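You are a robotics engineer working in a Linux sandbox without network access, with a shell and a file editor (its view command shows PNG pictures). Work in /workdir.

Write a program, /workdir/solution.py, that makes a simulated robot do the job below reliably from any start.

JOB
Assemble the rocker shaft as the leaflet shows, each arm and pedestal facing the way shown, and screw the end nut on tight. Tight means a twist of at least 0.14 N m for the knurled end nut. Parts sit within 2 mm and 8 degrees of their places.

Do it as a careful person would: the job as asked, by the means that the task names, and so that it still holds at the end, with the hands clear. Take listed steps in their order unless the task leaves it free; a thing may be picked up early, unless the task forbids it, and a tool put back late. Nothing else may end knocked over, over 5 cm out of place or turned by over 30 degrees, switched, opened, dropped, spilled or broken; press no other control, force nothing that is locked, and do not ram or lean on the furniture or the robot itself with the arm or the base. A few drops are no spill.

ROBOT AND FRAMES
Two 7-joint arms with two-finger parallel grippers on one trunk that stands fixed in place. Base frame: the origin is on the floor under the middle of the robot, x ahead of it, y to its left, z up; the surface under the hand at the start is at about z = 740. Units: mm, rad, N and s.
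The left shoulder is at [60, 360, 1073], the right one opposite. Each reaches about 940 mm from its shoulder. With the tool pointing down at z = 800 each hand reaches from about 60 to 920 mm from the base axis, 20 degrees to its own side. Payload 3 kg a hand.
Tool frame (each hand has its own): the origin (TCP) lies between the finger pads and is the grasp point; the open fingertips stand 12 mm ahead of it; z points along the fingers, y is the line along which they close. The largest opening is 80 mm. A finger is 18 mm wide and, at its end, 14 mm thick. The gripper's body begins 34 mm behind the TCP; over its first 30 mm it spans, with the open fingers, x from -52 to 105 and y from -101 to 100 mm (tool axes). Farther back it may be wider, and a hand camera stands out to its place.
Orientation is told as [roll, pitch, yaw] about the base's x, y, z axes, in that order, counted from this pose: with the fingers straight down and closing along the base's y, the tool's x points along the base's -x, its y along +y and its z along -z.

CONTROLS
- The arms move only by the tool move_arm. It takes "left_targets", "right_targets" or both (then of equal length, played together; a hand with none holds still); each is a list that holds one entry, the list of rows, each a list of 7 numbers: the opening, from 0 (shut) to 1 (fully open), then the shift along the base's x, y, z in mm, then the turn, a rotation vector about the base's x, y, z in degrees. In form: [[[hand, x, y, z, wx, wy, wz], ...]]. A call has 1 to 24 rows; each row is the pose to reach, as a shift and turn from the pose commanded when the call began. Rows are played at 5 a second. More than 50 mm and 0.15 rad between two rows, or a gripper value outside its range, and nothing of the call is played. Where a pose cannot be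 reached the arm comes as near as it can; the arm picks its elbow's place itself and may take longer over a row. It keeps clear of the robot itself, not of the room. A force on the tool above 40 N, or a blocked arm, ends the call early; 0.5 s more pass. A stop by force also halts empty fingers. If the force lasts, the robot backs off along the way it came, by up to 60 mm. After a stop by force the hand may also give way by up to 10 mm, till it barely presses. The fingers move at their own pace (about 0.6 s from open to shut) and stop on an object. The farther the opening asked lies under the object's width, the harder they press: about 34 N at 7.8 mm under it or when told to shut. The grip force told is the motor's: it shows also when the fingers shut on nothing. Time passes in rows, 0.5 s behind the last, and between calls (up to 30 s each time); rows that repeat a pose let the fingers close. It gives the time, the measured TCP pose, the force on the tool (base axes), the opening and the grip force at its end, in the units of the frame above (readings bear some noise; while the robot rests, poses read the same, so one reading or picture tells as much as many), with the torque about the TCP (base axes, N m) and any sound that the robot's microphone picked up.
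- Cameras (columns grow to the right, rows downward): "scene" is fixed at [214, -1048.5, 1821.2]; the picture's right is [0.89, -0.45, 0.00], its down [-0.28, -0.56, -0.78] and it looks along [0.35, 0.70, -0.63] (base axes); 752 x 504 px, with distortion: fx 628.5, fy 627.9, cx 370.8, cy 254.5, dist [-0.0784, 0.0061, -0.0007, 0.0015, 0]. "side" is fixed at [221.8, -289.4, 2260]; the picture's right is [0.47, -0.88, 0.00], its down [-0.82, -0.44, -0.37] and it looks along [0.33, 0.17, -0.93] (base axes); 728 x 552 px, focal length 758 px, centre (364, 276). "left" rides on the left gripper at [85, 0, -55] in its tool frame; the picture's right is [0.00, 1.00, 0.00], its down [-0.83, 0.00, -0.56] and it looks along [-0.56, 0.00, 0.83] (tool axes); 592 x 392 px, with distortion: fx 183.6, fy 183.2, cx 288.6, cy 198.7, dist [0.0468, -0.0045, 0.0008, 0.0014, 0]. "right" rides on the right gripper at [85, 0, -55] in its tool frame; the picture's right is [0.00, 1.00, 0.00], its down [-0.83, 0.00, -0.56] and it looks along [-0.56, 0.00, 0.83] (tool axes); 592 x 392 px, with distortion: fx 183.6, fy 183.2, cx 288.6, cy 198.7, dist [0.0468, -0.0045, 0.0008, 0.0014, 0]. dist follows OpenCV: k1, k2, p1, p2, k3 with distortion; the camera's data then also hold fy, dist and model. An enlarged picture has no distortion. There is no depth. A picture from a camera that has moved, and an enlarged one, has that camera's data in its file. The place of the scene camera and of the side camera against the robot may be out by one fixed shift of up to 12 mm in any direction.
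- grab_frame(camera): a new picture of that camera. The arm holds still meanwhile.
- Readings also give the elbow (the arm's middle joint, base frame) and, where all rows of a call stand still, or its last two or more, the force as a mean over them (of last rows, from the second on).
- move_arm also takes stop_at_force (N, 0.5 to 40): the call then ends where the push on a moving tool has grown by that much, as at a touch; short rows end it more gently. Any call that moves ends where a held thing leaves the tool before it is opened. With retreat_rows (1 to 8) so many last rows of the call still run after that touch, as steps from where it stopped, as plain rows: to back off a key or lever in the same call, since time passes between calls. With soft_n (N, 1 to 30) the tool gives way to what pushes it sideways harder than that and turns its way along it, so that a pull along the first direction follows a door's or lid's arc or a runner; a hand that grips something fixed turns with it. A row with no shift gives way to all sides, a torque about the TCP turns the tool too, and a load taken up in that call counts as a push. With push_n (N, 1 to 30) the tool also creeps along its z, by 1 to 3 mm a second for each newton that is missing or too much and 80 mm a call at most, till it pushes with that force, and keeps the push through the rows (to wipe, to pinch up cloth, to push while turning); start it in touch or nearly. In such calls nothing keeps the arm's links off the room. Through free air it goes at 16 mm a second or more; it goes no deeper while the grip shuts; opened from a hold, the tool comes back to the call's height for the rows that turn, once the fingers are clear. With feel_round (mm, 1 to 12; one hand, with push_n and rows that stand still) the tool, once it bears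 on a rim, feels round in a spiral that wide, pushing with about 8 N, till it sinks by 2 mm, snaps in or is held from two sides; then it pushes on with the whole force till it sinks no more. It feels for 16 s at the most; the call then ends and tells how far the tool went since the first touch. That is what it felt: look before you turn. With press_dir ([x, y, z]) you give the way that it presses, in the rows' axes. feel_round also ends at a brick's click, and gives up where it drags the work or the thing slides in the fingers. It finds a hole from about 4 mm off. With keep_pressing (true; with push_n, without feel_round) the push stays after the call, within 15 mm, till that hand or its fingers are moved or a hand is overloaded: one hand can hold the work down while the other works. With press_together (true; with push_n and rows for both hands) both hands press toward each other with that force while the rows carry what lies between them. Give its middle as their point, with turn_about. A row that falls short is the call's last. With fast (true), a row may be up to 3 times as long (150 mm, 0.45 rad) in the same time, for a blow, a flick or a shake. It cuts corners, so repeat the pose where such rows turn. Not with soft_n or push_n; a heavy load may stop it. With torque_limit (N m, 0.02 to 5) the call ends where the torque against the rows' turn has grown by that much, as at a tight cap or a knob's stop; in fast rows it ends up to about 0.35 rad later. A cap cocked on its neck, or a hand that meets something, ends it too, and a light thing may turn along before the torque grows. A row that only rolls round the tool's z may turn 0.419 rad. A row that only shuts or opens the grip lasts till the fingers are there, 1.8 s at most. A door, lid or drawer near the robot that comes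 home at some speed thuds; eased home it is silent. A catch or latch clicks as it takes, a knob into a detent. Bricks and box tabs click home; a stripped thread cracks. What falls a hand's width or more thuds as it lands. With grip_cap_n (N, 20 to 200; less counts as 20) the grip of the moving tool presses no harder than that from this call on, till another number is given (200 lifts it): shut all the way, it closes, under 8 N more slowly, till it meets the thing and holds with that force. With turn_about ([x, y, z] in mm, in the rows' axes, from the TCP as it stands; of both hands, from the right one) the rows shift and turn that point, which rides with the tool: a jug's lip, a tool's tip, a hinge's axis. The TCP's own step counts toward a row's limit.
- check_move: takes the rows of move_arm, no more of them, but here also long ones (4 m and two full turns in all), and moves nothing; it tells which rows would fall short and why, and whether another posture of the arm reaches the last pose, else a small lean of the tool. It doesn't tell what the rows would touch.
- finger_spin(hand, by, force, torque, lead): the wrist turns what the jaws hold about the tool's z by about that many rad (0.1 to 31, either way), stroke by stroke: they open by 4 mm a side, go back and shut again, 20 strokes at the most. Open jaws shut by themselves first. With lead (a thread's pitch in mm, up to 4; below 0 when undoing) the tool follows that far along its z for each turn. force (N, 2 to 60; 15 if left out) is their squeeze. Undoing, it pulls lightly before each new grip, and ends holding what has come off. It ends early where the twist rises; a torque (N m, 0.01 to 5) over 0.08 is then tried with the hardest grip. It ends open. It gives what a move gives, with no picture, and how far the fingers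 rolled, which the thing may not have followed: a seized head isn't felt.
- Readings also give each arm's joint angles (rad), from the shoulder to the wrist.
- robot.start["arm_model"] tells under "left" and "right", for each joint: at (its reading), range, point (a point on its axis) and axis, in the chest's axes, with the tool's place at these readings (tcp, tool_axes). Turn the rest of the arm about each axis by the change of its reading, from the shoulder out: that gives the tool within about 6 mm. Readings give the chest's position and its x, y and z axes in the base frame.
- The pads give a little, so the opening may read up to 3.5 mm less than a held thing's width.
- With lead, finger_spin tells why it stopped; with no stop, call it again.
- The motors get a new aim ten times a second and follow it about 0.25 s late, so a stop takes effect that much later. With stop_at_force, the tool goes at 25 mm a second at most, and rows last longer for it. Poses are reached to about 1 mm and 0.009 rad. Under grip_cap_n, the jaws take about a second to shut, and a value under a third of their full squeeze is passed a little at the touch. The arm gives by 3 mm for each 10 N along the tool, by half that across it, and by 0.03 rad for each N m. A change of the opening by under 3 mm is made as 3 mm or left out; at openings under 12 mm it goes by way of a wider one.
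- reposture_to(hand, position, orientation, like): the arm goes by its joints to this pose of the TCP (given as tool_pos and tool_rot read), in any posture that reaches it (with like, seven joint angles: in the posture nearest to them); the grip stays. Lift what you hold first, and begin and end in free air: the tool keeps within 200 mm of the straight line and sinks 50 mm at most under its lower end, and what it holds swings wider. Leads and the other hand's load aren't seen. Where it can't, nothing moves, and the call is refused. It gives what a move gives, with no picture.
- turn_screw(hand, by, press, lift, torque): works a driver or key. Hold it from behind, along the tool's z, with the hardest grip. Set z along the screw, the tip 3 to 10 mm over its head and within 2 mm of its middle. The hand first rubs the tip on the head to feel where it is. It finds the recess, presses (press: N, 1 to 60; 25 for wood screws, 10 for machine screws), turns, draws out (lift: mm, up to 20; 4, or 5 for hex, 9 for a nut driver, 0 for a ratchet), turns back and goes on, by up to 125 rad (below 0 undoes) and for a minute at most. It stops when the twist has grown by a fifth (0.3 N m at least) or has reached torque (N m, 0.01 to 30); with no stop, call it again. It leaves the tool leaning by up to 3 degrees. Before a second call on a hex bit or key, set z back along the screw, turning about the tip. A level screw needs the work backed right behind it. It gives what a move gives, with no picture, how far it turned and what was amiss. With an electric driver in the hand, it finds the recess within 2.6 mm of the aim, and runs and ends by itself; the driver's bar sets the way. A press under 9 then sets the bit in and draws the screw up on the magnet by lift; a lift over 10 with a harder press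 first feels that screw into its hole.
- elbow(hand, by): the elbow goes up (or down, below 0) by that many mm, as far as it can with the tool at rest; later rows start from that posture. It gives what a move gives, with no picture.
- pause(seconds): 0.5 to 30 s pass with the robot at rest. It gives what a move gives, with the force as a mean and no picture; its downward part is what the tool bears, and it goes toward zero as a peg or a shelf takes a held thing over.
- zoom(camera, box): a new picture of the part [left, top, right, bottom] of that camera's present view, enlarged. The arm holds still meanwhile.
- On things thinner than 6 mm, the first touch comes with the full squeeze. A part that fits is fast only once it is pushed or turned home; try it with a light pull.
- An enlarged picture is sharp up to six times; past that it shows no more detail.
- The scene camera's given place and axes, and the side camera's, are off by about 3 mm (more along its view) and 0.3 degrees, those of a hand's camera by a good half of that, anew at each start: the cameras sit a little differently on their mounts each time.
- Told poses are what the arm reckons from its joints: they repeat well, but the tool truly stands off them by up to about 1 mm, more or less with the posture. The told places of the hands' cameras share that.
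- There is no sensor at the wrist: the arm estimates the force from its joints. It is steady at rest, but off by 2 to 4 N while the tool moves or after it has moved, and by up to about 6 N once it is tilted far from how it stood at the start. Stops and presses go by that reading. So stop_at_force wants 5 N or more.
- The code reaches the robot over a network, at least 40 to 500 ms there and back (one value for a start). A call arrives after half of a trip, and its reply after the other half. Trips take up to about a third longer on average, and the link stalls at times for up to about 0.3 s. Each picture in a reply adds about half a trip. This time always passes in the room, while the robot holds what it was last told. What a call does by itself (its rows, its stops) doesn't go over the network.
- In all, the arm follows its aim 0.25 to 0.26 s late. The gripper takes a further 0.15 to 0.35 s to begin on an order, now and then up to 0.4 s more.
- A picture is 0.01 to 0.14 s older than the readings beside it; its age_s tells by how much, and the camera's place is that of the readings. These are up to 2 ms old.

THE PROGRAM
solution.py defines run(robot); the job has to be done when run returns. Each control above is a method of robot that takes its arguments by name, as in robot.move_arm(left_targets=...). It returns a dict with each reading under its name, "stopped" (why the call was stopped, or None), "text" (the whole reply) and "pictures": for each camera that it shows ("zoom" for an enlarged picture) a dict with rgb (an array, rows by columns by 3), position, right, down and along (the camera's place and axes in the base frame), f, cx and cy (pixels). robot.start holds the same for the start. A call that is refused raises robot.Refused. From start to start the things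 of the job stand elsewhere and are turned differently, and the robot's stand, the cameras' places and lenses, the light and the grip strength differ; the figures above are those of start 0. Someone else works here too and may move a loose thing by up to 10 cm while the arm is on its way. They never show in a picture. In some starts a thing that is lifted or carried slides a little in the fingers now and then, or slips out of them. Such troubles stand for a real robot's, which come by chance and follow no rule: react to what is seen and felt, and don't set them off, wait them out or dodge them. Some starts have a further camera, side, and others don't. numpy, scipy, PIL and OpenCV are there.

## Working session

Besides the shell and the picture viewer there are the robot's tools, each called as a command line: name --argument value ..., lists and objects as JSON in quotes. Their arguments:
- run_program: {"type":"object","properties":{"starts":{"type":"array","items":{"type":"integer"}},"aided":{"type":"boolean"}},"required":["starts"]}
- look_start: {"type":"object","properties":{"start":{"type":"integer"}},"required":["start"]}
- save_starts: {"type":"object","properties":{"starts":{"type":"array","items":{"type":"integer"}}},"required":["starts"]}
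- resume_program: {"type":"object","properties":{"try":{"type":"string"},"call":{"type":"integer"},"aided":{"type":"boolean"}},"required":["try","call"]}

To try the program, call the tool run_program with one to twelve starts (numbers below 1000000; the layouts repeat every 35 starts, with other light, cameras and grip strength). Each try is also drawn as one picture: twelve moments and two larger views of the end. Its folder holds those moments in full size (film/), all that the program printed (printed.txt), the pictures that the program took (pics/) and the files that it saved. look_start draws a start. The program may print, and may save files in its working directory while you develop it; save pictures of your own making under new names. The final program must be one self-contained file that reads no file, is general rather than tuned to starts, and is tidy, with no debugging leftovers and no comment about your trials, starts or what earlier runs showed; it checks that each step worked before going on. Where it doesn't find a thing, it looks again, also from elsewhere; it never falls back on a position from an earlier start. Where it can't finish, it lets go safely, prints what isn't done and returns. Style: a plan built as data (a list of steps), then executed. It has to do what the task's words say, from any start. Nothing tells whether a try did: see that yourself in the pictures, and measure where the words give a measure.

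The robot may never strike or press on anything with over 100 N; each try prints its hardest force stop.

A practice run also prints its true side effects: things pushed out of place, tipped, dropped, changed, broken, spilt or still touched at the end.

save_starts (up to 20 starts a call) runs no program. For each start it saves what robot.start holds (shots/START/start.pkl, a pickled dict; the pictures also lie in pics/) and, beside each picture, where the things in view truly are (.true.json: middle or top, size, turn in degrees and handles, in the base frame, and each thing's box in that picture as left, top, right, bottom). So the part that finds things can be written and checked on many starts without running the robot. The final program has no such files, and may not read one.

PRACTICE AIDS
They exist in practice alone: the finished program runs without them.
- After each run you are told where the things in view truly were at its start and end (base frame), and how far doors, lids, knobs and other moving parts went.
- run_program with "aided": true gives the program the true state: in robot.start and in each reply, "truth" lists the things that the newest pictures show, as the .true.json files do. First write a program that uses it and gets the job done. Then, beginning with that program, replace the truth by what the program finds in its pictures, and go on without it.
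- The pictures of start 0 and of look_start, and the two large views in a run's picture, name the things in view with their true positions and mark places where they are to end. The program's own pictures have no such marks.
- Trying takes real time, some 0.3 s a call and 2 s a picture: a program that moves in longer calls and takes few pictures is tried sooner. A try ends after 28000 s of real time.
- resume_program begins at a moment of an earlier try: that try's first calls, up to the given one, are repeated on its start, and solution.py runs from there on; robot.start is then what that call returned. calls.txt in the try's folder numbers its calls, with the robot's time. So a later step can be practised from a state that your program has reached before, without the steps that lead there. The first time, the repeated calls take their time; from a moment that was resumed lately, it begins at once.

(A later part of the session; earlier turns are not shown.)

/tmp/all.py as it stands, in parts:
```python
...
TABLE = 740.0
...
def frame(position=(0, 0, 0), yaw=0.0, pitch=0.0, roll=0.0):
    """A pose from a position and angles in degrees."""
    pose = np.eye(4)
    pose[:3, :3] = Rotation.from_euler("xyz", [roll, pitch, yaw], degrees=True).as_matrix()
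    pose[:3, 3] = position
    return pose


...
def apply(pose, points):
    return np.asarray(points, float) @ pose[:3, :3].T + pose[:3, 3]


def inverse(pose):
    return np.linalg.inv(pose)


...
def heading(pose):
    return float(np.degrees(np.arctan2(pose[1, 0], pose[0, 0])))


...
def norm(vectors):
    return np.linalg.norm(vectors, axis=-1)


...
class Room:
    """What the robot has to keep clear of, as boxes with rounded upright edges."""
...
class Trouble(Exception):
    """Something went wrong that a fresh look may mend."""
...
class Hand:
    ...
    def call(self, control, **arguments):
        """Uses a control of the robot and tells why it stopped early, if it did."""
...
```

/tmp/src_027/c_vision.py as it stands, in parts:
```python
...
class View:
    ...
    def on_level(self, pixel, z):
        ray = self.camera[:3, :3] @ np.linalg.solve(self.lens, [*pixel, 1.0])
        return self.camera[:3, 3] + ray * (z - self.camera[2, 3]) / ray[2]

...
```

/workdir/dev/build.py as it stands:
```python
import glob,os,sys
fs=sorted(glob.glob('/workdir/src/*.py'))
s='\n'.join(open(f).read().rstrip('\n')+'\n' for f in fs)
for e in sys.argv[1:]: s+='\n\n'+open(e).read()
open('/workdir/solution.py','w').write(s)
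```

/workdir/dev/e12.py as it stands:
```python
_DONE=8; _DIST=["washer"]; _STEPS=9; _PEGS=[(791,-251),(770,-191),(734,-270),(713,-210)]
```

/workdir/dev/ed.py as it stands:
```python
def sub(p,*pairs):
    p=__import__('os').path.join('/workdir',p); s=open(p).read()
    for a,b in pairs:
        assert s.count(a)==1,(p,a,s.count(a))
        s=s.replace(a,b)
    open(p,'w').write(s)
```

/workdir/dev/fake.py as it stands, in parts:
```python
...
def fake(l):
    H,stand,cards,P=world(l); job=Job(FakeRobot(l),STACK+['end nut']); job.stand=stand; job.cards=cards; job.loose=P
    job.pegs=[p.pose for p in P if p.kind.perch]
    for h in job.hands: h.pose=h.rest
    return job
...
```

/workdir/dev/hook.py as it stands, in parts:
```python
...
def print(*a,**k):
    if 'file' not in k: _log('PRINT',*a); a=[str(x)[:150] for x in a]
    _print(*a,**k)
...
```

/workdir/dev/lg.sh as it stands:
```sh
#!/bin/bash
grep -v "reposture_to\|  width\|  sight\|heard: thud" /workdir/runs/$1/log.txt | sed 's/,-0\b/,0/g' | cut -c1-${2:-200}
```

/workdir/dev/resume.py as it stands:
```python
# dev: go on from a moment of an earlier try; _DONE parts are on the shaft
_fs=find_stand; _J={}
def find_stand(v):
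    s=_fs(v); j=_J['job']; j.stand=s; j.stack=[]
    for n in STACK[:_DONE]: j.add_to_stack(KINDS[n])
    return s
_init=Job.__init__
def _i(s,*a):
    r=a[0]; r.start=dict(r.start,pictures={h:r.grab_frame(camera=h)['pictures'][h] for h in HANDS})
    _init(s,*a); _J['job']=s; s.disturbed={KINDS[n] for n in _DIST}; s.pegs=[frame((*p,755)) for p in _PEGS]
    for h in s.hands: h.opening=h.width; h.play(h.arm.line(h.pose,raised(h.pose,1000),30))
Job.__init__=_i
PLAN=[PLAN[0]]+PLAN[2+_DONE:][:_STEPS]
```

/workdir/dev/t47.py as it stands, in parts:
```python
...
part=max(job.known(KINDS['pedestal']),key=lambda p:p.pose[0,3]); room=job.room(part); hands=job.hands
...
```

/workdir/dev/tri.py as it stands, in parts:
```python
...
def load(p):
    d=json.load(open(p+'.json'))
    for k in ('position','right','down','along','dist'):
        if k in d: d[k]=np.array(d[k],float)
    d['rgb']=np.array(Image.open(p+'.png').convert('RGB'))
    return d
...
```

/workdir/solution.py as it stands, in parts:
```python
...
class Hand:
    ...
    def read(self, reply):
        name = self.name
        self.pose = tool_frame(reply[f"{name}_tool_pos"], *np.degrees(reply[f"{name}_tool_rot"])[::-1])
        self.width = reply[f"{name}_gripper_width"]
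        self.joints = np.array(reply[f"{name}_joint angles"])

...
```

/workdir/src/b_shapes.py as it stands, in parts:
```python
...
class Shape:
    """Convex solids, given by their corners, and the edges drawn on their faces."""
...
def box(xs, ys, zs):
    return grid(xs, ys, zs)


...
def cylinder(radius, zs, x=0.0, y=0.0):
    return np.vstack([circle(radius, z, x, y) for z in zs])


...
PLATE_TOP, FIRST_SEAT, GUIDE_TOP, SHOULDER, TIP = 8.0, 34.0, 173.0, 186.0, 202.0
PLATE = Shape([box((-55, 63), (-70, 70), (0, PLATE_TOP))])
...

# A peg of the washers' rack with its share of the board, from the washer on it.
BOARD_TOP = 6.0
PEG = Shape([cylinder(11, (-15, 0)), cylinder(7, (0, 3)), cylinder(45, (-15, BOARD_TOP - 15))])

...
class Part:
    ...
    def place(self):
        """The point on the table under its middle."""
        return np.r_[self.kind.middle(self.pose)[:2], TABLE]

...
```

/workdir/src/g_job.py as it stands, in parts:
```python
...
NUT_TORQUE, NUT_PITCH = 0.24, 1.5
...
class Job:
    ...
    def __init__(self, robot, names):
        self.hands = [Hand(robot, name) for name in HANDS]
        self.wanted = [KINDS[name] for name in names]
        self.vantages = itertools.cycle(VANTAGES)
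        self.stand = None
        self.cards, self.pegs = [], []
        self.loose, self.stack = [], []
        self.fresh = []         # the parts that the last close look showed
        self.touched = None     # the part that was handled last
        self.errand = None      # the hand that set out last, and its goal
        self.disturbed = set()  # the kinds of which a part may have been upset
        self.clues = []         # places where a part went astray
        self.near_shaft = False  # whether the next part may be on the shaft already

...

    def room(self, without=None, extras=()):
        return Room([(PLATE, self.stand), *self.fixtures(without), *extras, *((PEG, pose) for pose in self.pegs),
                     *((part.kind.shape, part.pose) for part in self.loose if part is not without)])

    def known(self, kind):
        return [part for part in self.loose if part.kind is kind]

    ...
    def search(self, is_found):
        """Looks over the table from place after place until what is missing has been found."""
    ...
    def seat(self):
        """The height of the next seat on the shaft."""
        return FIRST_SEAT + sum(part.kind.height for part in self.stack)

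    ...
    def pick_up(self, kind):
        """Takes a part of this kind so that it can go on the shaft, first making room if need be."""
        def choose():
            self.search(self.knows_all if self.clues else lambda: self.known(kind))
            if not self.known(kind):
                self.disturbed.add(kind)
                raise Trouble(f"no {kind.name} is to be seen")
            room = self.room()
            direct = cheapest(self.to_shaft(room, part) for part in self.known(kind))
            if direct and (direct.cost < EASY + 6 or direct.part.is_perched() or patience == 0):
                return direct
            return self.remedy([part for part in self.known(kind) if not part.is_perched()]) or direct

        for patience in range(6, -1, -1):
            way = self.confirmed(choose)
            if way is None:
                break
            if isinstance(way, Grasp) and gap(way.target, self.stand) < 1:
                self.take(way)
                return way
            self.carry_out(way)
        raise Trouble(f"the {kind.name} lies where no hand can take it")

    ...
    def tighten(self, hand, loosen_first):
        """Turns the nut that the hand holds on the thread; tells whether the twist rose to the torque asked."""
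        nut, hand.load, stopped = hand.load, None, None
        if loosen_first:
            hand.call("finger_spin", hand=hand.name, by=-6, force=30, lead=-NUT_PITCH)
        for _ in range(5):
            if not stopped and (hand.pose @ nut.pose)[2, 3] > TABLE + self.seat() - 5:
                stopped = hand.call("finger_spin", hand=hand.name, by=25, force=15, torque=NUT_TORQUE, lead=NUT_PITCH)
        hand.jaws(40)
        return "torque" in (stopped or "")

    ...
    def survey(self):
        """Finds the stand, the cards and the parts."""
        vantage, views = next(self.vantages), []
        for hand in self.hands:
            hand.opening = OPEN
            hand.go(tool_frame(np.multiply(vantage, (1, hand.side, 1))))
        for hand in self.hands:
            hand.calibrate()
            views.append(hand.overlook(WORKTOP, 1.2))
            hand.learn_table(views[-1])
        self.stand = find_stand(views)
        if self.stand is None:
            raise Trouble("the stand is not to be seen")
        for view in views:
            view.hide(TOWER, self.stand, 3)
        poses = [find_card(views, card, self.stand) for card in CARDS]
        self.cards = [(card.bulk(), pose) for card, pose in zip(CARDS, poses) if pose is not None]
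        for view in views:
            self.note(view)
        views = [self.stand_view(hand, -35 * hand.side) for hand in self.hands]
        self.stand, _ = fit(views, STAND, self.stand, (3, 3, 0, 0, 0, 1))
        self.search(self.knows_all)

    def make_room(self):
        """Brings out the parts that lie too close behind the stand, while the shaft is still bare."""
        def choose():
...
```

```bash
cd /workdir; cat src/c_vision.py | sed -n 150,300p; bash dev/lg.sh 029_start170 260 | grep -n "washer" | cut -c1-260 | tail -14
```

```text
    lens = scale * np.array([[z - TABLE, 0, left - y], [0, z - TABLE, far - x], [0, 0, 1 / scale]])
    size = int(scale * (left - right)), int(scale * (far - near))
    total = np.zeros((size[1], size[0], 4), np.float32)
    for rgb, tile_lens in tiles:
        inside = np.pad(np.ones(np.subtract(rgb.shape[:2], 2), np.uint8), 1)
        weight = cv2.distanceTransform(inside, cv2.DIST_L1, 3)[..., None]
        warp = lens @ level[:3, :3].T @ camera[:3, :3] @ np.linalg.inv(tile_lens)
        total += cv2.warpPerspective(np.dstack([rgb * weight, weight]), warp, size)
    return View(total[..., :3] / np.maximum(total[..., 3:], 1e-3), level, lens, total[..., 3] > 2)


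def level_out(view):
    """Makes the tones of a view from above count from that of the table near each pixel."""
    tone = view.tone
    for slack in (0.13, 0.08):
        plain = view.clear & (np.ptp(tone, axis=2) < slack) & (np.abs(tone[..., 1]) < 0.9)
        sums = cv2.resize(np.dstack([tone, np.ones_like(plain)]) * plain[..., None], None,
                          fx=0.125, fy=0.125, interpolation=cv2.INTER_AREA)
        sums = cv2.GaussianBlur(sums, (0, 0), 3 * view.table_scale())
        tone = tone - cv2.resize(sums[..., :3] / (sums[..., 3:] + 0.02), plain.shape[::-1])
    view.tone = tone


def colour_masks(view):
    """Sorts the pixels of a view, whose tones count from that of the table, by their colour."""
    light = view.tone[..., 1]
    red, blue = view.tone[..., 0] - light, view.tone[..., 2] - light
    masks = {
        "red": (red > 0.28) & (blue > -0.12),
        "blue": (blue > 0.45) & (red < -0.2) & (blue + red > 0.05),
        "green": (red < -0.19) & (blue + red < -0.03) & (blue > -0.1) & (light < 0.3),
        "brass": (blue < -0.28) | (blue < -0.1) & (light > 0.45)}
    masks["grey"] = (blue - red > 0.11) & (np.abs(red) < 0.25) & ~masks["green"]
    masks["thing"] = (masks["red"] | (blue - red > 0.09) | (light < -0.65)) & ~masks["green"]
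    return masks


def match(view, mask, shape, pose, reach):
    """The pose, shifted level by up to reach, whose silhouette best fills the mask, and its score."""
    corners = shape.corners(pose)
    middle, flat = corners.mean(0), view.project(corners)
    scale = view.scale(middle)
    corner = np.floor(flat.min(0) - 5 * scale)
    size = np.int32(flat.max(0) + 5 * scale - corner)
    inside = view.silhouette(shape, pose, 0, corner, tuple(size[::-1]))
    around = widened(inside, 4 * scale) & ~inside
    template = np.float32(inside / inside.sum() - around / around.sum()) / 2
    margin = int(reach * scale)
    shift = np.c_[np.eye(2), margin - corner]
    marked, clear = (cv2.warpAffine(image.view(np.uint8), shift, tuple(size + 2 * margin), flags=cv2.INTER_NEAREST)
                     for image in (mask, view.clear))
    scores = cv2.matchTemplate(np.float32(clear * (2.0 * marked - 1)), template, cv2.TM_CCORR)
    _, score, _, place = cv2.minMaxLoc(scores)
    return shifted(pose, view.on_level(view.project(middle) + place - margin, middle[2]) - middle), score


def best_of(results):
    return max(results, key=lambda result: result[1])


def find_stand(views):
    """The stand's pose, or None."""
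    greens = [colour_masks(view)["green"] for view in views]
    pose, score = best_of(match(view, green, PLATE, frame((700, 0, TABLE), yaw), 300)
                          for view, green in zip(views, greens) for yaw in range(-24, 25, 4))
    return fit(views, PLATE, pose, (4, 4, 0, 0, 0, 2))[0] if score > 0.5 else None


def find_card(views, card, stand):
    """The pose of one of the leaning cards, or None."""
    papers = [widened(widened(colour_masks(view)["thing"], 3), -3) for view in views]
    bands = [paper & ~widened(paper, -7 * view.table_scale()) for view, paper in zip(views, papers)]
    where = apply(stand, card.place)
    for reach, yaws in ((150, range(-16, 17, 2)), (20, np.arange(-16, 17, 0.7))):
        pose, score = best_of(match(view, band, card.margin(), frame(where, yaw, card.slope), reach)
                              for view, band in zip(views, bands) for yaw in yaws)
        where = pose[:3, 3]
    return pose if score > 0.25 else None


def find_parts(view, stand, pegs, disturbed):
    """The parts that a view from above shows, and the pixels where it shows none.

    Parts are expected upright, but for those of the kinds that have been disturbed.
    """
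    masks, scale, parts = colour_masks(view), view.table_scale(), []
    bare = view.clear & ~masks["thing"] & ~masks["brass"]
    for colour, bridge in (("red", 15), ("blue", 15), ("brass", 10), ("grey", 4)):
        marked = widened(widened(masks[colour] & view.clear, -0.7 * scale), 0.7 * scale)
        while marked.any():
            blobs = widened(widened(marked & view.clear, bridge * scale), -bridge * scale) | marked
            _, labels, stats, centres = cv2.connectedComponentsWithStats(blobs.view(np.uint8))
            largest = 1 + stats[1:, cv2.CC_STAT_AREA].argmax()
            area, centre = stats[largest, cv2.CC_STAT_AREA] / scale ** 2, centres[largest]
            if area < 120:
                break
            window = tuple(slice(max(0, int(at - 110 * scale)), int(at + 110 * scale)) for at in centre[::-1])
            mask = blobs if colour == "brass" else masks["thing"] | blobs
            floor = floor_at(view.on_level(centre, TABLE + 15), stand, pegs)
            readings = area < 6000 and explain(view.cut(window), mask[window], colour, floor,
                                               centre - (window[1].start, window[0].start), disturbed)
            if readings:
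                parts.append(best_of((part, score + 0.2 * is_on_peg(part, pegs)) for part, score in readings)[0])
                view.hide(parts[-1].kind.shape, parts[-1].pose, 2 * scale)
            marked &= view.clear if readings and (marked & ~view.clear).any() else labels != largest
    return parts, bare


def is_on_peg(part, pegs):
    return part.is_perched() and any(gap(part.pose, peg) < 4 for peg in pegs)


def floor_at(point, stand, pegs):
    """How high above the table a part lies at that point: on the stand's plate, the rack's board or neither."""
    local, corners = apply(inverse(stand), point)[:2], PLATE.solids[0][:, :2]
    if np.all((corners.min(0) < local) & (local < corners.max(0))):
        return PLATE_TOP
    return BOARD_TOP * bool(pegs and norm((np.mean(pegs, axis=0)[:3, 3] - point)[:2]) < 64)


def explain(view, mask, colour, floor, pixel, disturbed):
    """The parts of this colour that may be the blob at a pixel, with their scores."""
    guesses, readings, reach = [], [], 26 if colour == "brass" else 16
    for kind in (kind for kind in KINDS.values() if kind.colour == colour):
        for rest in kind.rests(floor)[:None if kind in disturbed else 1]:
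            shape, middle = kind.shape.moved(rest), kind.middle(rest)
            place = view.on_level(pixel, TABLE + middle[2]) - middle
            turns = range(0, 360, 12) if kind.facing or lean(rest) > 10 else (0,)
            poses, fills = zip(*(match(view, mask, shape, frame(place, yaw), reach) for yaw in turns))
            peaks = np.flatnonzero(fills >= np.maximum(np.roll(fills, 1), np.roll(fills, -1)))
            guesses += [(fills[i], kind, rest, poses[i], len(turns) > 1) for i in peaks]
    least = max(0.5, max(guess[0] for guess in guesses) - 0.25)
    for _, kind, rest, pose, turns in (guess for guess in guesses if guess[0] > least):
        shape = kind.shape.moved(rest)
        pose, share = fit([view], shape, pose, (2, 2, 0, 0, 0, 5 * turns))
        part = Part(kind, pose @ rest)
        score = match(view, mask, shape, pose, 1)[1] + share + likeness(view, part) + 0.02 * part.is_upright()
        if share > 0.45 and score > 1.05:
            readings.append((part, score))
    return readings


def vote(value, limit, doubt):
    return 0.15 * np.clip((value - limit) / doubt, -1, 1)


def likeness(view, part):
    """A score for what the outline does not tell.

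    A pedestal is light, the table shows through the spring, and the nut is plain but for the bore
    at its lower end.
48: 498 c288 PRINT thread washer - the washer slipped from the fingers
50: 505 c293   seat v033_stand washer None
52: 508 c301   saw v034_top blue arm(612.8,-89.8,740.0|152,0,0)err(0.5,0.4,0|2) washer(828.6,-216.0,755.0|0,0,0)err(0.6,-1.0,0|0) washer(801.7,-304.1,746.0|-0,0,0)err(0.7,-1.1,0|-0)
53: 515 c307   saw v035_top washer(828.8,-215.3,755.0|-0,0,0)err(0.8,0.3,0|0)
54: 515 c307 TAKE washer right (828.8,-215.3,763.0|-0,0,0) open 44.0 cost 5.7 to (719.8,-29.4,916.0|-0,0,0)
57: 543 c325   seat v038_stand washer dz 0.6 turn 0 tilt 0
76: 706 c432   saw v053_top washer(805.7,-300.1,740.0|-0,0,0)err(4.7,2.9,-6|-0)
77: 706 c432 PRINT thread washer - the washer lies where no hand can take it
79: 716 c434 PRINT thread washer - the washer lies where no hand can take it
81: 716 c434 PRINT thread washer - the washer lies where no hand can take it
83: 716 c434 PRINT thread washer - the washer lies where no hand can take it
85: 716 c434 PRINT thread washer - the washer lies where no hand can take it
87: 716 c434 PRINT thread washer - the washer lies where no hand can take it
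89: 727 c439 PRINT Not done: thread washer, square_arms, screw_on end nut, square_arms, withdraw
```

View /workdir/runs/029_start170/v053_top.jpg

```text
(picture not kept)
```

```bash
cd /workdir; grep -n "pegs\|PEG\|BOARD" src/*.py | cut -c1-170; python3 - <<'EOF'
import json,glob,numpy as np
n=0
for f in sorted(glob.glob('/workdir/shots/*/pics/*.true.json')):
    T=json.load(open(f)); T=T['things'] if isinstance(T,dict) else T
    r=[t for t in T if 'rack' in t['name']]; W=[t for t in T if t['name']=='shaft washer']
    if r and len(W)==4 and n<5:
        r=r[0]; a=np.radians(r['yaw']); R=np.array([[np.cos(a),np.sin(a)],[-np.sin(a),np.cos(a)]]); n+=1
        print(f[15:22],{k:r[k] for k in r if k not in('box','name')},[(R@(np.array(w['centre'][:2])-r['centre'][:2])).round().tolist() for w in W])
EOF
bash dev/lg.sh 029_start165 230 | grep -B6 -A3 "did not shut" | cut -c1-230; bash dev/lg.sh 029_start173 230 | grep -B5 -A4 "did not shut\|no clear" | cut -c1-230
```

```text
src/b_shapes.py:73:BOARD_TOP = 6.0
src/b_shapes.py:74:PEG = Shape([cylinder(11, (-15, 0)), cylinder(7, (0, 3)), cylinder(45, (-15, BOARD_TOP - 15))])
src/c_vision.py:230:def find_parts(view, stand, pegs, disturbed):
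src/c_vision.py:248:            floor = floor_at(view.on_level(centre, TABLE + 15), stand, pegs)
src/c_vision.py:252:                parts.append(best_of((part, score + 0.2 * is_on_peg(part, pegs)) for part, score in readings)[0])
src/c_vision.py:258:def is_on_peg(part, pegs):
src/c_vision.py:259:    return part.is_perched() and any(gap(part.pose, peg) < 4 for peg in pegs)
src/c_vision.py:262:def floor_at(point, stand, pegs):
src/c_vision.py:267:    return BOARD_TOP * bool(pegs and norm((np.mean(pegs, axis=0)[:3, 3] - point)[:2]) < 64)
src/g_job.py:22:        self.cards, self.pegs = [], []
src/g_job.py:38:        return Room([(PLATE, self.stand), *self.fixtures(without), *extras, *((PEG, pose) for pose in self.pegs),
src/g_job.py:53:        found, bare = find_parts(view, self.stand, self.pegs, self.disturbed)
src/g_job.py:64:                self.pegs = [peg for peg in self.pegs if gap(peg, part.pose) > 20]
src/g_job.py:66:                self.pegs = [peg for peg in self.pegs if gap(peg, part.pose) > 35] + [part.pose]
src/g_job.py:193:        taken = np.array([other.pose for other in self.loose if other is not part] + self.pegs + [self.stand])
12/pics {'centre': [676.0, -95.0, 749.0], 'size': [124.0, 112.0, 18.0], 'yaw': -95.0, 'tilt': 0, 'foot_top_z': [740.0, 757.0]} [[31.0, 31.0], [-32.0, 30.0], [32.0, -29.0], [-33.0, -30.0]]
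12/pics {'centre': [676.0, -95.0, 749.0], 'size': [124.0, 112.0, 18.0], 'yaw': -95.0, 'tilt': 0, 'foot_top_z': [740.0, 757.0]} [[31.0, 31.0], [-32.0, 30.0], [32.0, -29.0], [-33.0, -30.0]]
12/pics {'centre': [676.0, -95.0, 749.0], 'size': [124.0, 112.0, 18.0], 'yaw': -95.0, 'tilt': 0, 'foot_top_z': [740.0, 757.0]} [[31.0, 31.0], [-32.0, 30.0], [32.0, -29.0], [-33.0, -30.0]]
12/pics {'centre': [676.0, -95.0, 749.0], 'size': [124.0, 112.0, 18.0], 'yaw': -95.0, 'tilt': 0, 'foot_top_z': [740.0, 757.0]} [[31.0, 31.0], [-32.0, 30.0], [32.0, -29.0], [-33.0, -30.0]]
13/pics {'centre': [677.0, -384.0, 749.0], 'size': [124.0, 112.0, 18.0], 'yaw': -86.0, 'tilt': 0, 'foot_top_z': [740.0, 757.0]} [[31.0, 31.0], [-32.0, 30.0], [32.0, -29.0], [-32.0, -30.0]]
 421 c252 TAKE washer right (759.7,-151.7,763.0|-36,0,0) open 44.0 cost 5.5 to (720.1,-30.2,916.0|-6,0,0)
 438 c263   load v033_load [ 0.1 -0.1 -0.4] [ 0.  -0.5  0. ] share 0.96
 443 c265   let go (720.8,-30.2,915.8|-6,1,0) (720.7,-30.3,908.2|30,0,0) F [0.8, 2.4, 0.7]
 448 c270   seat v034_stand washer dz 0.7 turn -0 tilt 0
 463 c280   saw v035_top blue arm(761.8,246.3,740.0|-168,0,0)err(0.2,0.4,0|0)
 463 c280 TAKE blue arm left (761.8,246.3,756.0|84,0,0) open 42.0 cost 8.7 to (720.1,-30.1,931.0|-108,0,0)
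 472 c285 PRINT thread blue arm - the jaws did not shut on the blue arm
 472 c285 RECOVER ['(761.4,245.8,756.1|84,0,0)', '(399.7,-520.3,1100.0|-0,0,0)']
 488 c293   saw v036_top
 488 c293 look_over [762. 246. 740.]
   4 c28   saw v001_top red arm(530.5,142.6,740.0|153,0,0)err(0.5,0.0,0|1) red arm(448.8,254.4,740.0|-33,0,0)err(-0.5,0.9,0|1) blue arm(640.0,465.7,740.0|39,0,0)err(-0.7,1.3,0|-0) washer(794.5,-95.6,755.0|-0,0,0)err(0.5,1.4,0|-0) 
   4 c28   saw v002_top red arm(448.1,254.1,740.0|-33,0,0) red arm(529.9,142.3,740.0|153,0,0) blue arm(794.6,64.5,740.0|-95,0,0) blue arm(640.3,466.2,740.0|39,0,0) washer(779.5,-34.8,755.0|-0,0,0) washer(794.7,-97.1,755.0|-0,0,0) 
  46 c42 stand (671.0,70.2,740.0|0,0,0) cards ['(788.9,360.8,740.0|-3,29,0)', '(848.2,-194.4,740.0|-1,21,0)'] 12
  70 c53   saw v005_top blue arm(793.4,64.1,740.0|-95,0,0)err(-0.1,0.6,0|1)
  70 c53 TAKE blue arm left (794.1,66.0,763.8|-167,-9,14) open 42.0 cost 11.8 to (481.5,1.3,763.8|163,-9,0)
  87 c58 PRINT make_room - the jaws did not shut on the blue arm
  87 c58 RECOVER ['(794.5,65.7,764.4|-167,-9,14)', '(399.2,-520.0,1100.6|-0,0,0)']
  99 c60 stand (671.0,70.2,740.0|0,0,0) cards ['(788.9,360.8,740.0|-3,29,0)', '(848.2,-194.4,740.0|-1,21,0)'] 12
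 107 c66   saw v006_top
 107 c66 look_over [793.  64. 740.]
--
 516 c290 SLIDE blue arm left (811.7,42.5,779.1|107,30,11) [-3.  5.  0.] cost 65.1 clear 4
 546 c297    stop: move_arm stopped in row 6 (left hand): the force on the tool changed by as much as was asked; the c ('l', [813.1, 42.9, 778.8], [0.9, -0.1, -1.0])
 576 c310   saw v039_top blue arm(857.6,57.5,740.0|-95,0,0)err(0.1,1.0,0|1)
 576 c310 SLIDE blue arm left (796.5,26.4,782.0|-48,-12,-15) [ -6. -23.   0.] cost 46.9 clear 4
 592 c314    stop: move_arm stopped in row 7 (left hand): the force on the tool changed by as much as was asked; the c ('l', [797.3, 26.3, 780.0], [-1.0, -0.5, 0.2])
 597 c317 PRINT thread blue arm - the left hand has no clear route
 597 c317 RECOVER ['(791.0,3.3,791.1|-48,-12,-15)', '(399.8,-519.9,1099.7|0,0,0)']
 638 c333   saw v040_top blue arm(853.4,32.4,740.0|-94,0,0)err(0.8,-1.0,0|1)
 638 c333 SLIDE blue arm right (834.6,-13.8,775.4|9,-26,-7) [-21. -12.   0.] cost 23.0 clear 9
 688 c350   saw v041_top blue arm(832.5,21.0,740.0|-93,0,0)err(-0.1,0.3,0|1)
```

```bash
cd /workdir; python3 - <<'EOF'
import sys; sys.path.insert(0,'dev')
from ed import sub
sub('src/b_shapes.py',
('''# A peg of the washers' rack with its share of the board, from the washer on it.
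BOARD_TOP = 6.0
PEG = Shape([cylinder(11, (-15, 0)), cylinder(7, (0, 3)), cylinder(45, (-15, BOARD_TOP - 15))])''',
'''# The washers' rack: its board, and one of its four pegs from the washer on it.
BOARD = Shape([box((-56, 56), (-62, 62), (0, 6))])
PEG = Shape([cylinder(11, (-15, 0)), cylinder(7, (0, 3))])'''))
sub('src/c_vision.py',
('def find_parts(view, stand, pegs, disturbed):','''def find_board(pegs):
    """The pose of the rack's board, if the pegs tell it; or None."""
    pairs = list(itertools.combinations([peg[:2, 3] for peg in pegs], 2))
    sides = [first - second for first, second in pairs if abs(norm(first - second) - 62) < 7]
    middles = [(first + second) / 2 for first, second in pairs if abs(norm(first - second) - 88) < 7]
    if not (sides and middles):
        return None
    turn = np.angle(np.mean([complex(*side) ** 4 for side in sides]), deg=True) / 4
    return frame((*np.mean(middles, axis=0), TABLE), turn)


def find_parts(view, floors, pegs, disturbed):'''),
('floor_at(view.on_level(centre, TABLE + 15), stand, pegs)','floor_at(view.on_level(centre, TABLE + 12), floors)'),
('''def floor_at(point, stand, pegs):
    """How high above the table a part lies at that point: on the stand's plate, the rack's board or neither."""
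    local, corners = apply(inverse(stand), point)[:2], PLATE.solids[0][:, :2]
    if np.all((corners.min(0) < local) & (local < corners.max(0))):
        return PLATE_TOP
    return BOARD_TOP * bool(pegs and norm((np.mean(pegs, axis=0)[:3, 3] - point)[:2]) < 64)
''','''def floor_at(point, floors):
    """How high above the table a part lies at that point: on one of these flat boxes, or on none."""
    for shape, pose in floors:
        local, corners = apply(inverse(pose), point), shape.solids[0]
        if np.all(((corners.min(0) < local) & (local < corners.max(0)))[:2]):
            return corners[:, 2].max()
    return 0.0
'''))
sub('src/g_job.py',
('        self.stand = None\n','        self.stand = self.board = None\n'),
('''    def room(self, without=None, extras=()):
        return Room([(PLATE, self.stand), *self''','''    def floors(self):
        return [(PLATE, self.stand)] + [(BOARD, self.board)] * (self.board is not None)

    def room(self, without=None, extras=()):
        return Room([*self.floors(), *self'''),
('find_parts(view, self.stand, self.pegs','find_parts(view, self.floors(), self.pegs'),
('''        self.search(self.knows_all)

    def make_room''','''        self.search(self.knows_all)
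        self.board = find_board(self.pegs)

    def make_room'''),
('''        raise Trouble(f"the {kind.name} lies where no hand can take it")''','''        self.clues += [part.place() for part in self.known(kind)]
        self.loose = [part for part in self.loose if part.kind is not kind]
        raise Trouble(f"the {kind.name} lies where no hand can take it")'''),
('''        for _ in range(5):
            if not stopped and (hand.pose @ nut.pose)[2, 3] > TABLE + self.seat() - 5:
                stopped = hand.call("finger_spin", hand=hand.name, by=25, force=15, torque=NUT_TORQUE, lead=NUT_PITCH)''',
'''        for force in (15, 30, 30, 45, 45):
            if not stopped and (hand.pose @ nut.pose)[2, 3] > TABLE + self.seat() - 5:
                stopped = hand.call("finger_spin", hand=hand.name, by=25, force=force, torque=NUT_TORQUE, lead=NUT_PITCH)'''))
sub('dev/fake.py',("    for h in job.hands: h.pose","    job.board=find_board(job.pegs)\n    for h in job.hands: h.pose"))
EOF
grep -n "find_parts\|pegs" dev/hook.py dev/t18.py dev/resume.py; cd dev; python3 -c "
from fake import *
for l in (0,12,13,30,33): j=fake(l); print(j.board[:2,3].round(),heading(j.board))"; grep -h "finger_spin \[" ../runs/029*/log.txt | cut -c1-120 | head -40 | awk '{print $7,$9,$10}' | tr '\n' ';'
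```

```text
dev/t18.py:21:    parts,_=find_parts(v,d['stand'],KINDS.values()); out=[]; T=[]
dev/resume.py:10:    _init(s,*a); _J['job']=s; s.disturbed={KINDS[n] for n in _DIST}; s.pegs=[frame((*p,755)) for p in _PEGS]
[ 796. -243.] 18.15593730905248
[676. -95.] -4.828986213919682
[ 678. -384.] 4.407730078315576
[ 790. -238.] -16.123084982973943
[758. -73.] 13.726884662478344
'strokes:  ;'strokes:  ;'strokes:  ;'strokes:  ;'strokes:  ;'strokes:  ;'strokes:  ;'strokes:  ;'strokes:  ;'strokes:  ;'strokes: 'stopped: the;'strokes:  ;'strokes:  ;'strokes: 'stopped: the;'strokes:  ;'strokes:  ;'strokes: 'stopped: the;'strokes:  ;'strokes:  ;'strokes: 'stopped: the;'strokes:  ;'strokes:  ;'strokes: 'stopped: the;'strokes:  ;'strokes:  ;'strokes: 'stopped: the;'strokes:  ;'strokes:  ;'strokes: 'stopped: the;
```

```bash
cd /workdir; echo '_DONE=10; _DIST=["washer"]; _STEPS=9; _PEGS=[(810,-277),(828,-215),(752,-260),(770,-199)]' > dev/e12.py; python3 dev/build.py dev/hook.py dev/e12.py dev/resume.py; sed -n 420,425p runs/029_start170/calls.txt | cut -c1-100
```

```text
420 688.5 s reposture_to
421 689.5 s move_arm
422 689.6 s zoom
423 694.9 s move_arm
424 697.3 s reposture_to
425 698.3 s move_arm
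```

resume_program --try "029_start170" --call 422 --aided true

```text
start 170: the program ran to its end; ended at 1195 s after 215 calls; force stops 0; side effects: none; picture: runs/030_start170/film.png
truly, at the start (base frame, mm): shaft washer middle [810.0, -277.0, 756.0], turned -114.0 degrees; red rocker arm middle [816.0, 104.0, 749.0], turned -86.0 degrees; shaft pedestal middle [584.0, 197.0, 751.0], turned -165.0 degrees; blue rocker arm middle [639.0, 104.0, 749.0], turned 54.0 degrees; shaft washer middle [828.0, -215.0, 756.0], turned -103.0 degrees; spacer spring middle [543.0, -102.0, 752.0], turned -7.0 degrees; shaft washer middle [752.0, -260.0, 756.0], turned -106.0 degrees; blue rocker arm middle [611.0, -96.0, 749.0], turned 60.0 degrees; shaft pedestal middle [828.0, 4.0, 751.0], turned 178.0 degrees; red rocker arm middle [669.0, 227.0, 749.0], turned 60.0 degrees; shaft washer middle [770.0, -199.0, 756.0], turned -112.0 degrees; knurled end nut middle [835.0, -109.0, 749.0], turned -170.0 degrees
truly, at the end (base frame, mm): shaft washer middle [720.0, -30.0, 836.0], turned -104.0 degrees; red rocker arm middle [719.0, -24.0, 914.0], turned -92.0 degrees; shaft pedestal middle [728.0, -30.0, 894.0], turned -91.0 degrees; blue rocker arm middle [718.0, -24.0, 826.0], turned -88.0 degrees; shaft washer middle [720.0, -30.0, 863.0], turned -99.0 degrees; spacer spring middle [720.0, -30.0, 850.0], turned -12.0 degrees; shaft washer middle [720.0, -30.0, 775.0], turned -108.0 degrees; blue rocker arm middle [718.0, -24.0, 874.0], turned -91.0 degrees; shaft pedestal middle [728.0, -30.0, 806.0], turned -93.0 degrees; red rocker arm middle [718.0, -24.0, 786.0], turned -90.0 degrees; shaft washer middle [720.0, -30.0, 924.0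], turned -28.0 degrees; knurled end nut middle [720.0, -30.0, 936.0], turned -24.0 degrees
thread washer - the washer slipped from the fingers
Done: the rocker shaft is assembled and its nut is tight.
real 326 s
```

```bash
cd /workdir; ls runs | tail -3; bash dev/lg.sh 030_start170 200 | cut -c1-200 | tail -45
```

```text
029_start173
029_start174
030_start170
 740 c51 TAKE washer right (801.3,-303.1,761.0|-72,0,0) open 44.0 cost 7.0 to (721.2,-29.9,943.0|-12,0,0)
 750 c54    stop: move_arm stopped in row 12 (right hand): the force on the tool changed by as much as was asked; the ('r', [802.7, -302.6, 759.2], [0.0, -0.7, 3.2])
 757 c57    stop: move_arm stopped in row 12 (right hand): the held thing left the tool; the commanded pose is now th ('r', [776.6, -93.1, 942.7], [0.6, -0.2, 0.8])
 757 c57 PRINT thread washer - the washer slipped from the fingers
 757 c57 RECOVER ['(399.4,519.8,1099.8|0,0,0)', '(776.6,-93.1,942.7|-22,0,0)']
 766 c63   seat v006_stand washer None
 766 c63 look_over [777. -93. 740.]
 769 c71   saw v007_top washer(788.9,-126.3,740.0|0,0,0)err(-0.1,-1.3,0|0)
 783 c79   saw v008_top washer(789.3,-124.5,740.0|-0,0,0)err(0.3,0.5,0|0)
 783 c79 SLIDE washer right (743.9,-144.1,757.1|112,1,5) [-104.  -28.    0.] cost 3.9 clear 17
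 791 c82    stop: move_arm stopped in row 5 (right hand): the force on the tool changed by as much as was asked; the  ('r', [744.5, -144.4, 760.7], [-1.6, 0.2, 4.3])
 806 c92   saw v009_top washer(686.5,-151.8,740.0|-0,0,0)err(0.5,1.2,0|0)
 806 c92 TAKE washer right (686.5,-151.8,755.0|108,0,0) open 44.0 cost 4.4 to (721.2,-29.9,943.0|-12,0,0)
 812 c95    stop: move_arm stopped in row 11 (right hand): the force on the tool changed by as much as was asked; the ('r', [686.4, -151.0, 753.0], [-0.3, -0.2, 1.2])
 828 c104   load v011_load [ 0.3 -0.   0.5] [ 0.  -0.3  0. ] share 0.96
 831 c106   let go (720.5,-29.7,940.0|-12,0,0) (720.2,-29.6,927.5|-120,0,0) F [0.5, -0.8, 1.4]
 839 c112   seat v012_stand washer dz 0.4 turn -0 tilt 0
 842 c115   arms v013_stand [5.2, -9.2, -0.0, 0.4] true [5.0, -11.0, -1.0, -1.0]
 857 c121   pushed blue arm 817 right (622.7,-57.1,828.9|75,-46,1) [0]
 866 c126   arms v014_stand [5.4, -0.9, 6.4, 3.7] true [5.0, -2.0, 6.0, 2.0]
 881 c131   pushed blue arm 865 right (636.3,-7.3,874.0|114,57,1) [0, 0]
 890 c135   arms v015_stand [5.3, -0.9, 0.3, -0.6] true [5.0, -2.0, -1.0, -2.0]
 904 c140   pushed red arm 777 right (635.9,-3.6,787.5|110,50,1) [0, 0, 0]
 914 c144   arms v016_stand [1.1, -5.0, -3.5, -1.3] true [-1.0, -6.0, -5.0, -3.0]
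 929 c150   pushed blue arm 817 right (622.8,-58.7,829.3|78,-44,0) [2.5, 0, 0]
 939 c155   arms v017_stand [1.0, 3.3, 4.0, 5.1] true [0.0, 2.0, 3.0, 3.0]
 947 c159   pushed red arm 905 right (670.8,51.8,915.5|13,1,-11) [2.5, 0, 0, 0]
 950 c162   arms v018_stand [0.2, 3.3, 3.8, -1.5] true [0.0, 2.0, 3.0, -3.0]
 955 c168   saw v019_top end nut(499.7,0.1,740.0|-0,0,0)err(0.7,0.1,0|-0)
 955 c168 TAKE end nut right (499.7,0.1,758.0|-0,0,0) open 42.0 cost 5.2 to (720.2,-29.7,960.0|-0,0,0)
 975 c180   load v021_load [-0.5 -0.  -0.5] [ 0.  -0.9  0. ] share 0.93
 979 c182    stop: move_arm stopped in row 7 (right hand): the force on the tool changed by as much as was asked; the  ('r', [720.2, -29.7, 953.1], [1.6, -1.3, 1.9])
 979 c182   nut from (720.8,-29.7,935.6|-0,0,0)
1042 c183    finger_spin ['fingers rolled: 17.104', 'strokes: 6']
1104 c184    finger_spin ['fingers rolled: 15.708', 'strokes: 6']
1142 c185    stop: finger_spin the twist at the wrist rose to the torque asked for ('r', [719.5, -30.1, 943.1], [-0.6, -0.1, 0.9])
1142 c185    finger_spin ['fingers rolled: 4.922', 'strokes: 4', 'stopped: the twist at the wrist rose to the torque asked for']
1143 c186   nut at (720.5,-29.4,925.7|31,-2,0) True 39.2
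1148 c190   seat v022_stand end nut dz 1.1 turn -0 tilt 0
1151 c193   arms v023_stand [0.9, 3.4, 4.0, -1.4] true [0.0, 2.0, 3.0, -3.0]
1165 c199   pushed blue arm 865 right (636.7,-7.7,874.9|114,51,0) [0]
1174 c203   arms v024_stand [1.1, 3.1, -0.3, -5.0] true [0.0, 2.0, -1.0, -7.0]
1182 c207   pushed red arm 905 right (657.0,-107.6,914.0|-14,-2,12) [0, 0]
1186 c210   arms v025_stand [0.6, 3.1, -0.3, -0.2] true [0.0, 2.0, -1.0, -2.0]
1195 c215 PRINT Done: the rocker shaft is assembled and its nut is tight.
```

```bash
cd /workdir; sed -n 1,150p src/c_vision.py; sed -n '/^def likeness/,$p' src/c_vision.py
```

```text
# -------------------------------------------------------------------------------------- vision

class View:
    """A picture without distortion. The camera's axes are right, down and along."""

    def __init__(self, rgb, camera, lens, valid=None):
        self.camera, self.lens = camera, lens
        self.tone = np.log(cv2.GaussianBlur(rgb.astype(np.float32), (0, 0), 0.9) + 10)
        self.clear = np.ones(rgb.shape[:2], bool) if valid is None else valid

    def local(self, points):
        return (points - self.camera[:3, 3]) @ self.camera[:3, :3]

    def pixels(self, local):
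        return local[..., :2] / local[..., 2:] * self.lens[0, 0] + self.lens[:2, 2]

    def project(self, points):
        return self.pixels(self.local(points))

    def on_level(self, pixel, z):
        ray = self.camera[:3, :3] @ np.linalg.solve(self.lens, [*pixel, 1.0])
        return self.camera[:3, 3] + ray * (z - self.camera[2, 3]) / ray[2]

    def scale(self, point):
        """Pixels for each mm at that point."""
        return self.lens[0, 0] / self.local(point)[2]

    def silhouette(self, shape, pose, grow=0.0, corner=(0, 0), size=None):
        """The pixels that a shape covers, widened by some pixels, in a window of the picture."""
        mask = np.zeros(size or self.clear.shape, np.uint8)
        for solid in shape.solids:
            local = self.local(apply(pose, solid))
            ahead, behind = local[local[:, 2] > 8], local[local[:, 2] <= 8, None]
            cuts = ahead + (behind - ahead) * (ahead[:, 2:] - 8) / (ahead - behind)[..., 2:]
            flat = self.pixels(np.r_[ahead, cuts.reshape(-1, 3)]) - corner
            if len(flat):
                cv2.fillConvexPoly(mask, cv2.convexHull(np.int32(np.round(flat * 8))), 1, shift=3)
        return widened(mask, grow)

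    def hide(self, shape, pose, grow=0.0):
        self.clear = self.clear & ~self.silhouette(shape, pose, grow)

    def cut(self, window):
        """The part of the view within a slice of rows and one of columns."""
        piece = copy.copy(self)
        piece.tone, piece.clear, piece.lens = self.tone[window].copy(), self.clear[window], self.lens.copy()
        piece.lens[:2, 2] -= window[1].start, window[0].start
        return piece

    def table_scale(self):
        """Pixels for each mm on the table, in a view from above."""
        return self.lens[0, 0] / (self.camera[2, 3] - TABLE)


def widened(mask, pixels):
    """A mask made wider, or narrower for a number below zero."""
    size = 2 * int(round(abs(pixels))) + 1
    disc = cv2.getStructuringElement(cv2.MORPH_ELLIPSE, (size, size))
    return (cv2.dilate if pixels > 0 else cv2.erode)(mask.astype(np.uint8), disc) > 0


def sample(image, pixels):
    return cv2.remap(image.astype(np.float32, copy=False), np.float32(pixels), None, cv2.INTER_LINEAR)


def outline(view, shape, pose, spacing):
    """Points on a shape's visible edges, in its own frame, and their normals in the picture."""
    lines = []
    for solid in shape.solids:
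        flat = np.float32(view.project(apply(pose, solid)))
        lines.append(solid[cv2.convexHull(flat, returnPoints=False)[:, 0]])
    eye = apply(inverse(pose), view.camera[:3, 3])
    lines += [rim for rim, facing in shape.rims if unit(eye - rim[0]) @ facing > 0.15]
    free = view.clear & ~view.silhouette(shape, pose, -1.5)
    points, normals = [np.zeros((0, 3))], [np.zeros((0, 2))]
    for index, line in enumerate(lines):
        loop = np.r_[line, line[:1]]
        sides = np.diff(view.project(apply(pose, loop)), axis=0)
        run = np.r_[0, np.cumsum(norm(sides))]
        marks = np.linspace(0, run[-1], int(np.clip(run[-1] / spacing, 8, 400)), endpoint=False)
        dots = np.transpose([np.interp(marks, run, column) for column in loop.T])
        mask = free if index < len(shape.solids) else view.clear
        shown = sample(mask, view.project(apply(pose, dots))[None])[0] > 0.5
        points.append(dots[shown])
        normals.append(unit(sides[np.searchsorted(run, marks[shown], "right") - 1, ::-1] * (1, -1)))
    return np.vstack(points), np.vstack(normals)


def edge_evidence(view, shape, pose, offsets):
    """Edge strength across each outline point at offsets in mm, and how each nudge shifts it."""
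    scale = view.scale(pose[:3, 3])
    points, normals = outline(view, shape, pose, max(2.0, 1.2 * scale))
    if not len(points):
        return np.zeros((0, len(offsets))), np.zeros((0, 6))
    flat = view.project(apply(pose, points))
    slopes = [np.sum((view.project(apply(nudged(pose, step), points)) - flat) * normals, 1)
              for step in 1e-3 * np.eye(6)]
    line = flat[:, None] + scale * offsets[:, None] * normals[:, None]
    across = normals[:, None]
    along = 0.4 * scale * across[..., ::-1] * (1, -1)
    change = sum(sample(view.tone, line + across + way * along) - sample(view.tone, line - across + way * along)
                 for way in (-1, 0, 1)) / 3
    grey = change.mean(2, keepdims=True)
    strength = np.hypot(grey[..., 0], 1.5 * norm(change - grey))
    strength *= sample(view.clear, line) > 0.99
    return strength / (strength + 0.15), np.transpose(slopes) * 1e3 / scale


GUESSES = np.r_[np.zeros((1, 6)), np.random.default_rng(1).normal(size=(1500, 6))]


def fit(views, shape, pose, spread):
    """Lays a shape on the edges in the views; gives its pose and the share of it that they bear out.

    The spread says how far the pose may be off along and about its own axes, in mm and degrees.
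    """
    spread = np.r_[spread[:3], np.radians(spread[3:])] + 1e-6
    first, share = pose, 0.0
    reach = 2.5 * max(spread[:3].max(), 20 * spread[3:].max()) + 1
    offsets = np.arange(-round(reach * 10), round(reach * 10) + 1) / 10
    for width in (1.0, 0.5, 0.25, 0, 0, 0, 0):
        strength, slopes = map(np.vstack, zip(*(edge_evidence(view, shape, pose, offsets) for view in views)))
        if len(slopes) < 12:
            return first, 0.0
        off = difference(first, pose) / spread
        if width:
            soft = cv2.GaussianBlur(strength, (0, 1), 0.8 * width * reach, sigmaY=1e-3)
            steps = width * GUESSES
            cells = np.int32(np.round(10 * ((steps * spread) @ slopes.T - offsets[0])))
            score = soft[np.arange(len(soft)), np.clip(cells, 0, len(offsets) - 1)].mean(1)
            step = steps[np.argmax(score - 0.002 * np.sum((steps + off) ** 2, 1))]
        else:
            peaks = (strength > np.roll(strength, 1, 1)) & (strength >= np.roll(strength, -1, 1))
            best = np.argmax(strength * peaks * np.exp(-offsets ** 2 / 2), 1)
            miss, sharp = offsets[best], (strength * peaks)[np.arange(len(best)), best]
            share = float(np.mean(np.exp(-miss ** 2) * np.minimum(sharp / 0.3, 1) ** 2))
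            weights = sharp * np.maximum(1 - (miss / 1.5) ** 2, 0) ** 2
            terms = slopes * spread
            step = np.linalg.solve(terms.T * weights @ terms + np.eye(6), terms.T * weights @ miss - off)
        pose = nudged(pose, step * spread)
    return pose, share


def from_above(tiles, camera, area, scale):
    """Joins one camera's pictures to a view straight down on an area (near, far, right, left)."""
    near, far, right, left = area
    level = np.eye(4)
    level[:3] = np.transpose([(0, -1, 0), (-1, 0, 0), (0, 0, -1), camera[:3, 3]])
    x, y, z = camera[:3, 3]
    lens = scale * np.array([[z - TABLE, 0, left - y], [0, z - TABLE, far - x], [0, 0, 1 / scale]])
def likeness(view, part):
    """A score for what the outline does not tell.

    A pedestal is light, the table shows through the spring, and the nut is plain but for the bore
    at its lower end.
    """
    def light_on(radius, z):
        return sample(view.tone[..., 1], view.project(apply(part.pose, circle(radius, z)))[None]).mean()

    shape, scale = part.kind.shape, view.table_scale()
    inside = view.silhouette(shape, part.pose, -2.5 * scale) & view.clear
    if part.kind.colour != "grey" or not inside.any():
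        return 0.0
    light = np.median(view.tone[inside, 1])
    if shape is PEDESTAL:
        return 2 * vote(light, -0.2, 0.2)
    hue = view.tone[..., 2] - view.tone[..., 0]
    ripple = cv2.GaussianBlur(hue, (0, 0), 0.5 * scale) - cv2.GaussianBlur(hue, (0, 0), 2 * scale)
    coiled = vote(np.median(np.abs(ripple[inside])), 0.024, 0.006)
    if shape is SPRING:
        grain = coil_grain(view, part.pose)
        aligned = vote(grain, 0.78, 0.07) if part.is_upright() else 0.6 * (grain - 0.75)
        return coiled + aligned + 2 * min(0, vote(-light, 0.5, 0.2))
    sees_top = apply(inverse(part.pose), view.camera[:3, 3])[2] > 0
    hollow = vote(light_on(8, sees_top * part.kind.height) - light_on(2.5, sees_top * part.kind.height), 0.2, 0.1)
    return -coiled + min(0, -hollow if sees_top else hollow) + 2 * min(0, vote(-light, -0.1, 0.1))


def coil_grain(view, pose):
    """How much of the picture's contrast runs across the coils that a spring at this pose shows."""
    rings = np.array([circle(10, z) for z in range(2, 23, 2)])
    eye = apply(inverse(pose), view.camera[:3, 3])
    facing = (rings[..., :2] @ eye[:2] > 0) | (np.abs(rings[..., 2] - 12 - 10 * np.sign(eye[2])) < 3)
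    flat = view.project(apply(pose, rings))
    along = unit(np.roll(flat, 1, 1) - np.roll(flat, -1, 1))[facing]
    slopes = sample(np.dstack(np.gradient(view.tone[..., 1])[::-1]), flat)[facing]
    return 1 - np.sum(dot(slopes, along) ** 2) / np.sum(slopes ** 2 + 1e-9)


def mask_on_shaft(view, kind):
    """The pixels that have the colour which this kind of part shows before the dark guide."""
    masks, light = colour_masks(view), view.tone[..., 1]
    return {"blue arm": view.tone[..., 2] - view.tone[..., 0] > 0.75,
            "pedestal": masks["grey"] & (light > -0.4),
            "spring": masks["grey"] & (light < -0.5)}.get(kind.name, masks[kind.colour])


def find_turn(view, kind, pose, yaws, spread):
    """The pose of a part on the shaft, turned by about one of the yaws."""
    mask = mask_on_shaft(view, kind)
    pose, _ = best_of(match(view, mask, kind.shape, pose @ frame(yaw=yaw), 1) for yaw in yaws)
    return fit([view], kind.shape, pose, spread)[0]


def find_on_shaft(view, kind, stand, seat):
    """A part of this kind that a view of the shaft shows on its seat or above it; or None."""
    heights = np.arange(seat, TIP)
    probes = view.project(apply(stand, kind.probes + heights[:, None, None] * UP))
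    shown = sample(mask_on_shaft(view, kind) & view.clear, probes).mean(1) > 0.7
    if not shown.any():
        return None
    height, loose = (seat, 0) if shown[0] else (heights[shown].mean(), 3)
    return Part(kind, find_turn(view, kind, stand @ frame((0, 0, height)), range(0, 360 if kind.facing else 1, 10),
                                (0.7, 0.7, 1 + loose, loose, loose, 4 * kind.facing)))
```

```bash
cd /workdir; cat dev/build.py; python3 dev/build.py; awk 'length>118 {print FILENAME":"FNR": "length}' src/*.py; python3 - <<'EOF'
import ast,re
s=open('/workdir/solution.py').read(); t=ast.parse(s)
names=set()
for n in ast.walk(t):
    if isinstance(n,(ast.FunctionDef,ast.ClassDef)): names.add(n.name)
    if isinstance(n,ast.Name) and isinstance(n.ctx,ast.Store): names.add(n.id)
    if isinstance(n,ast.Attribute) and isinstance(n.ctx,ast.Store): names.add(n.attr)
print([n for n in names if len(re.findall(r'\b'+n+r'\b',s))<2])
for f in ast.walk(t):
    if isinstance(f,ast.FunctionDef):
        st={n.id for n in ast.walk(f) if isinstance(n,ast.Name) and isinstance(n.ctx,ast.Store)}|{a.arg for a in f.args.args}
        ld={n.id for n in ast.walk(f) if isinstance(n,ast.Name) and isinstance(n.ctx,ast.Load)}
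        u=st-ld-{'_','self'}
        if u: print(f.name,u)
print(len(s.split('\n')))
EOF
```

```text
import glob,os,sys
fs=sorted(glob.glob('/workdir/src/*.py'))
s='\n'.join(open(f).read().rstrip('\n')+'\n' for f in fs)
for e in sys.argv[1:]: s+='\n\n'+open(e).read()
open('/workdir/solution.py','w').write(s)
src/e_plan.py:315: 126
src/g_job.py:199: 125
src/g_job.py:224: 121
src/g_job.py:227: 119
src/g_job.py:269: 121
src/g_job.py:371: 119
src/g_job.py:385: 121
src/g_job.py:440: 119
[]
1881
```

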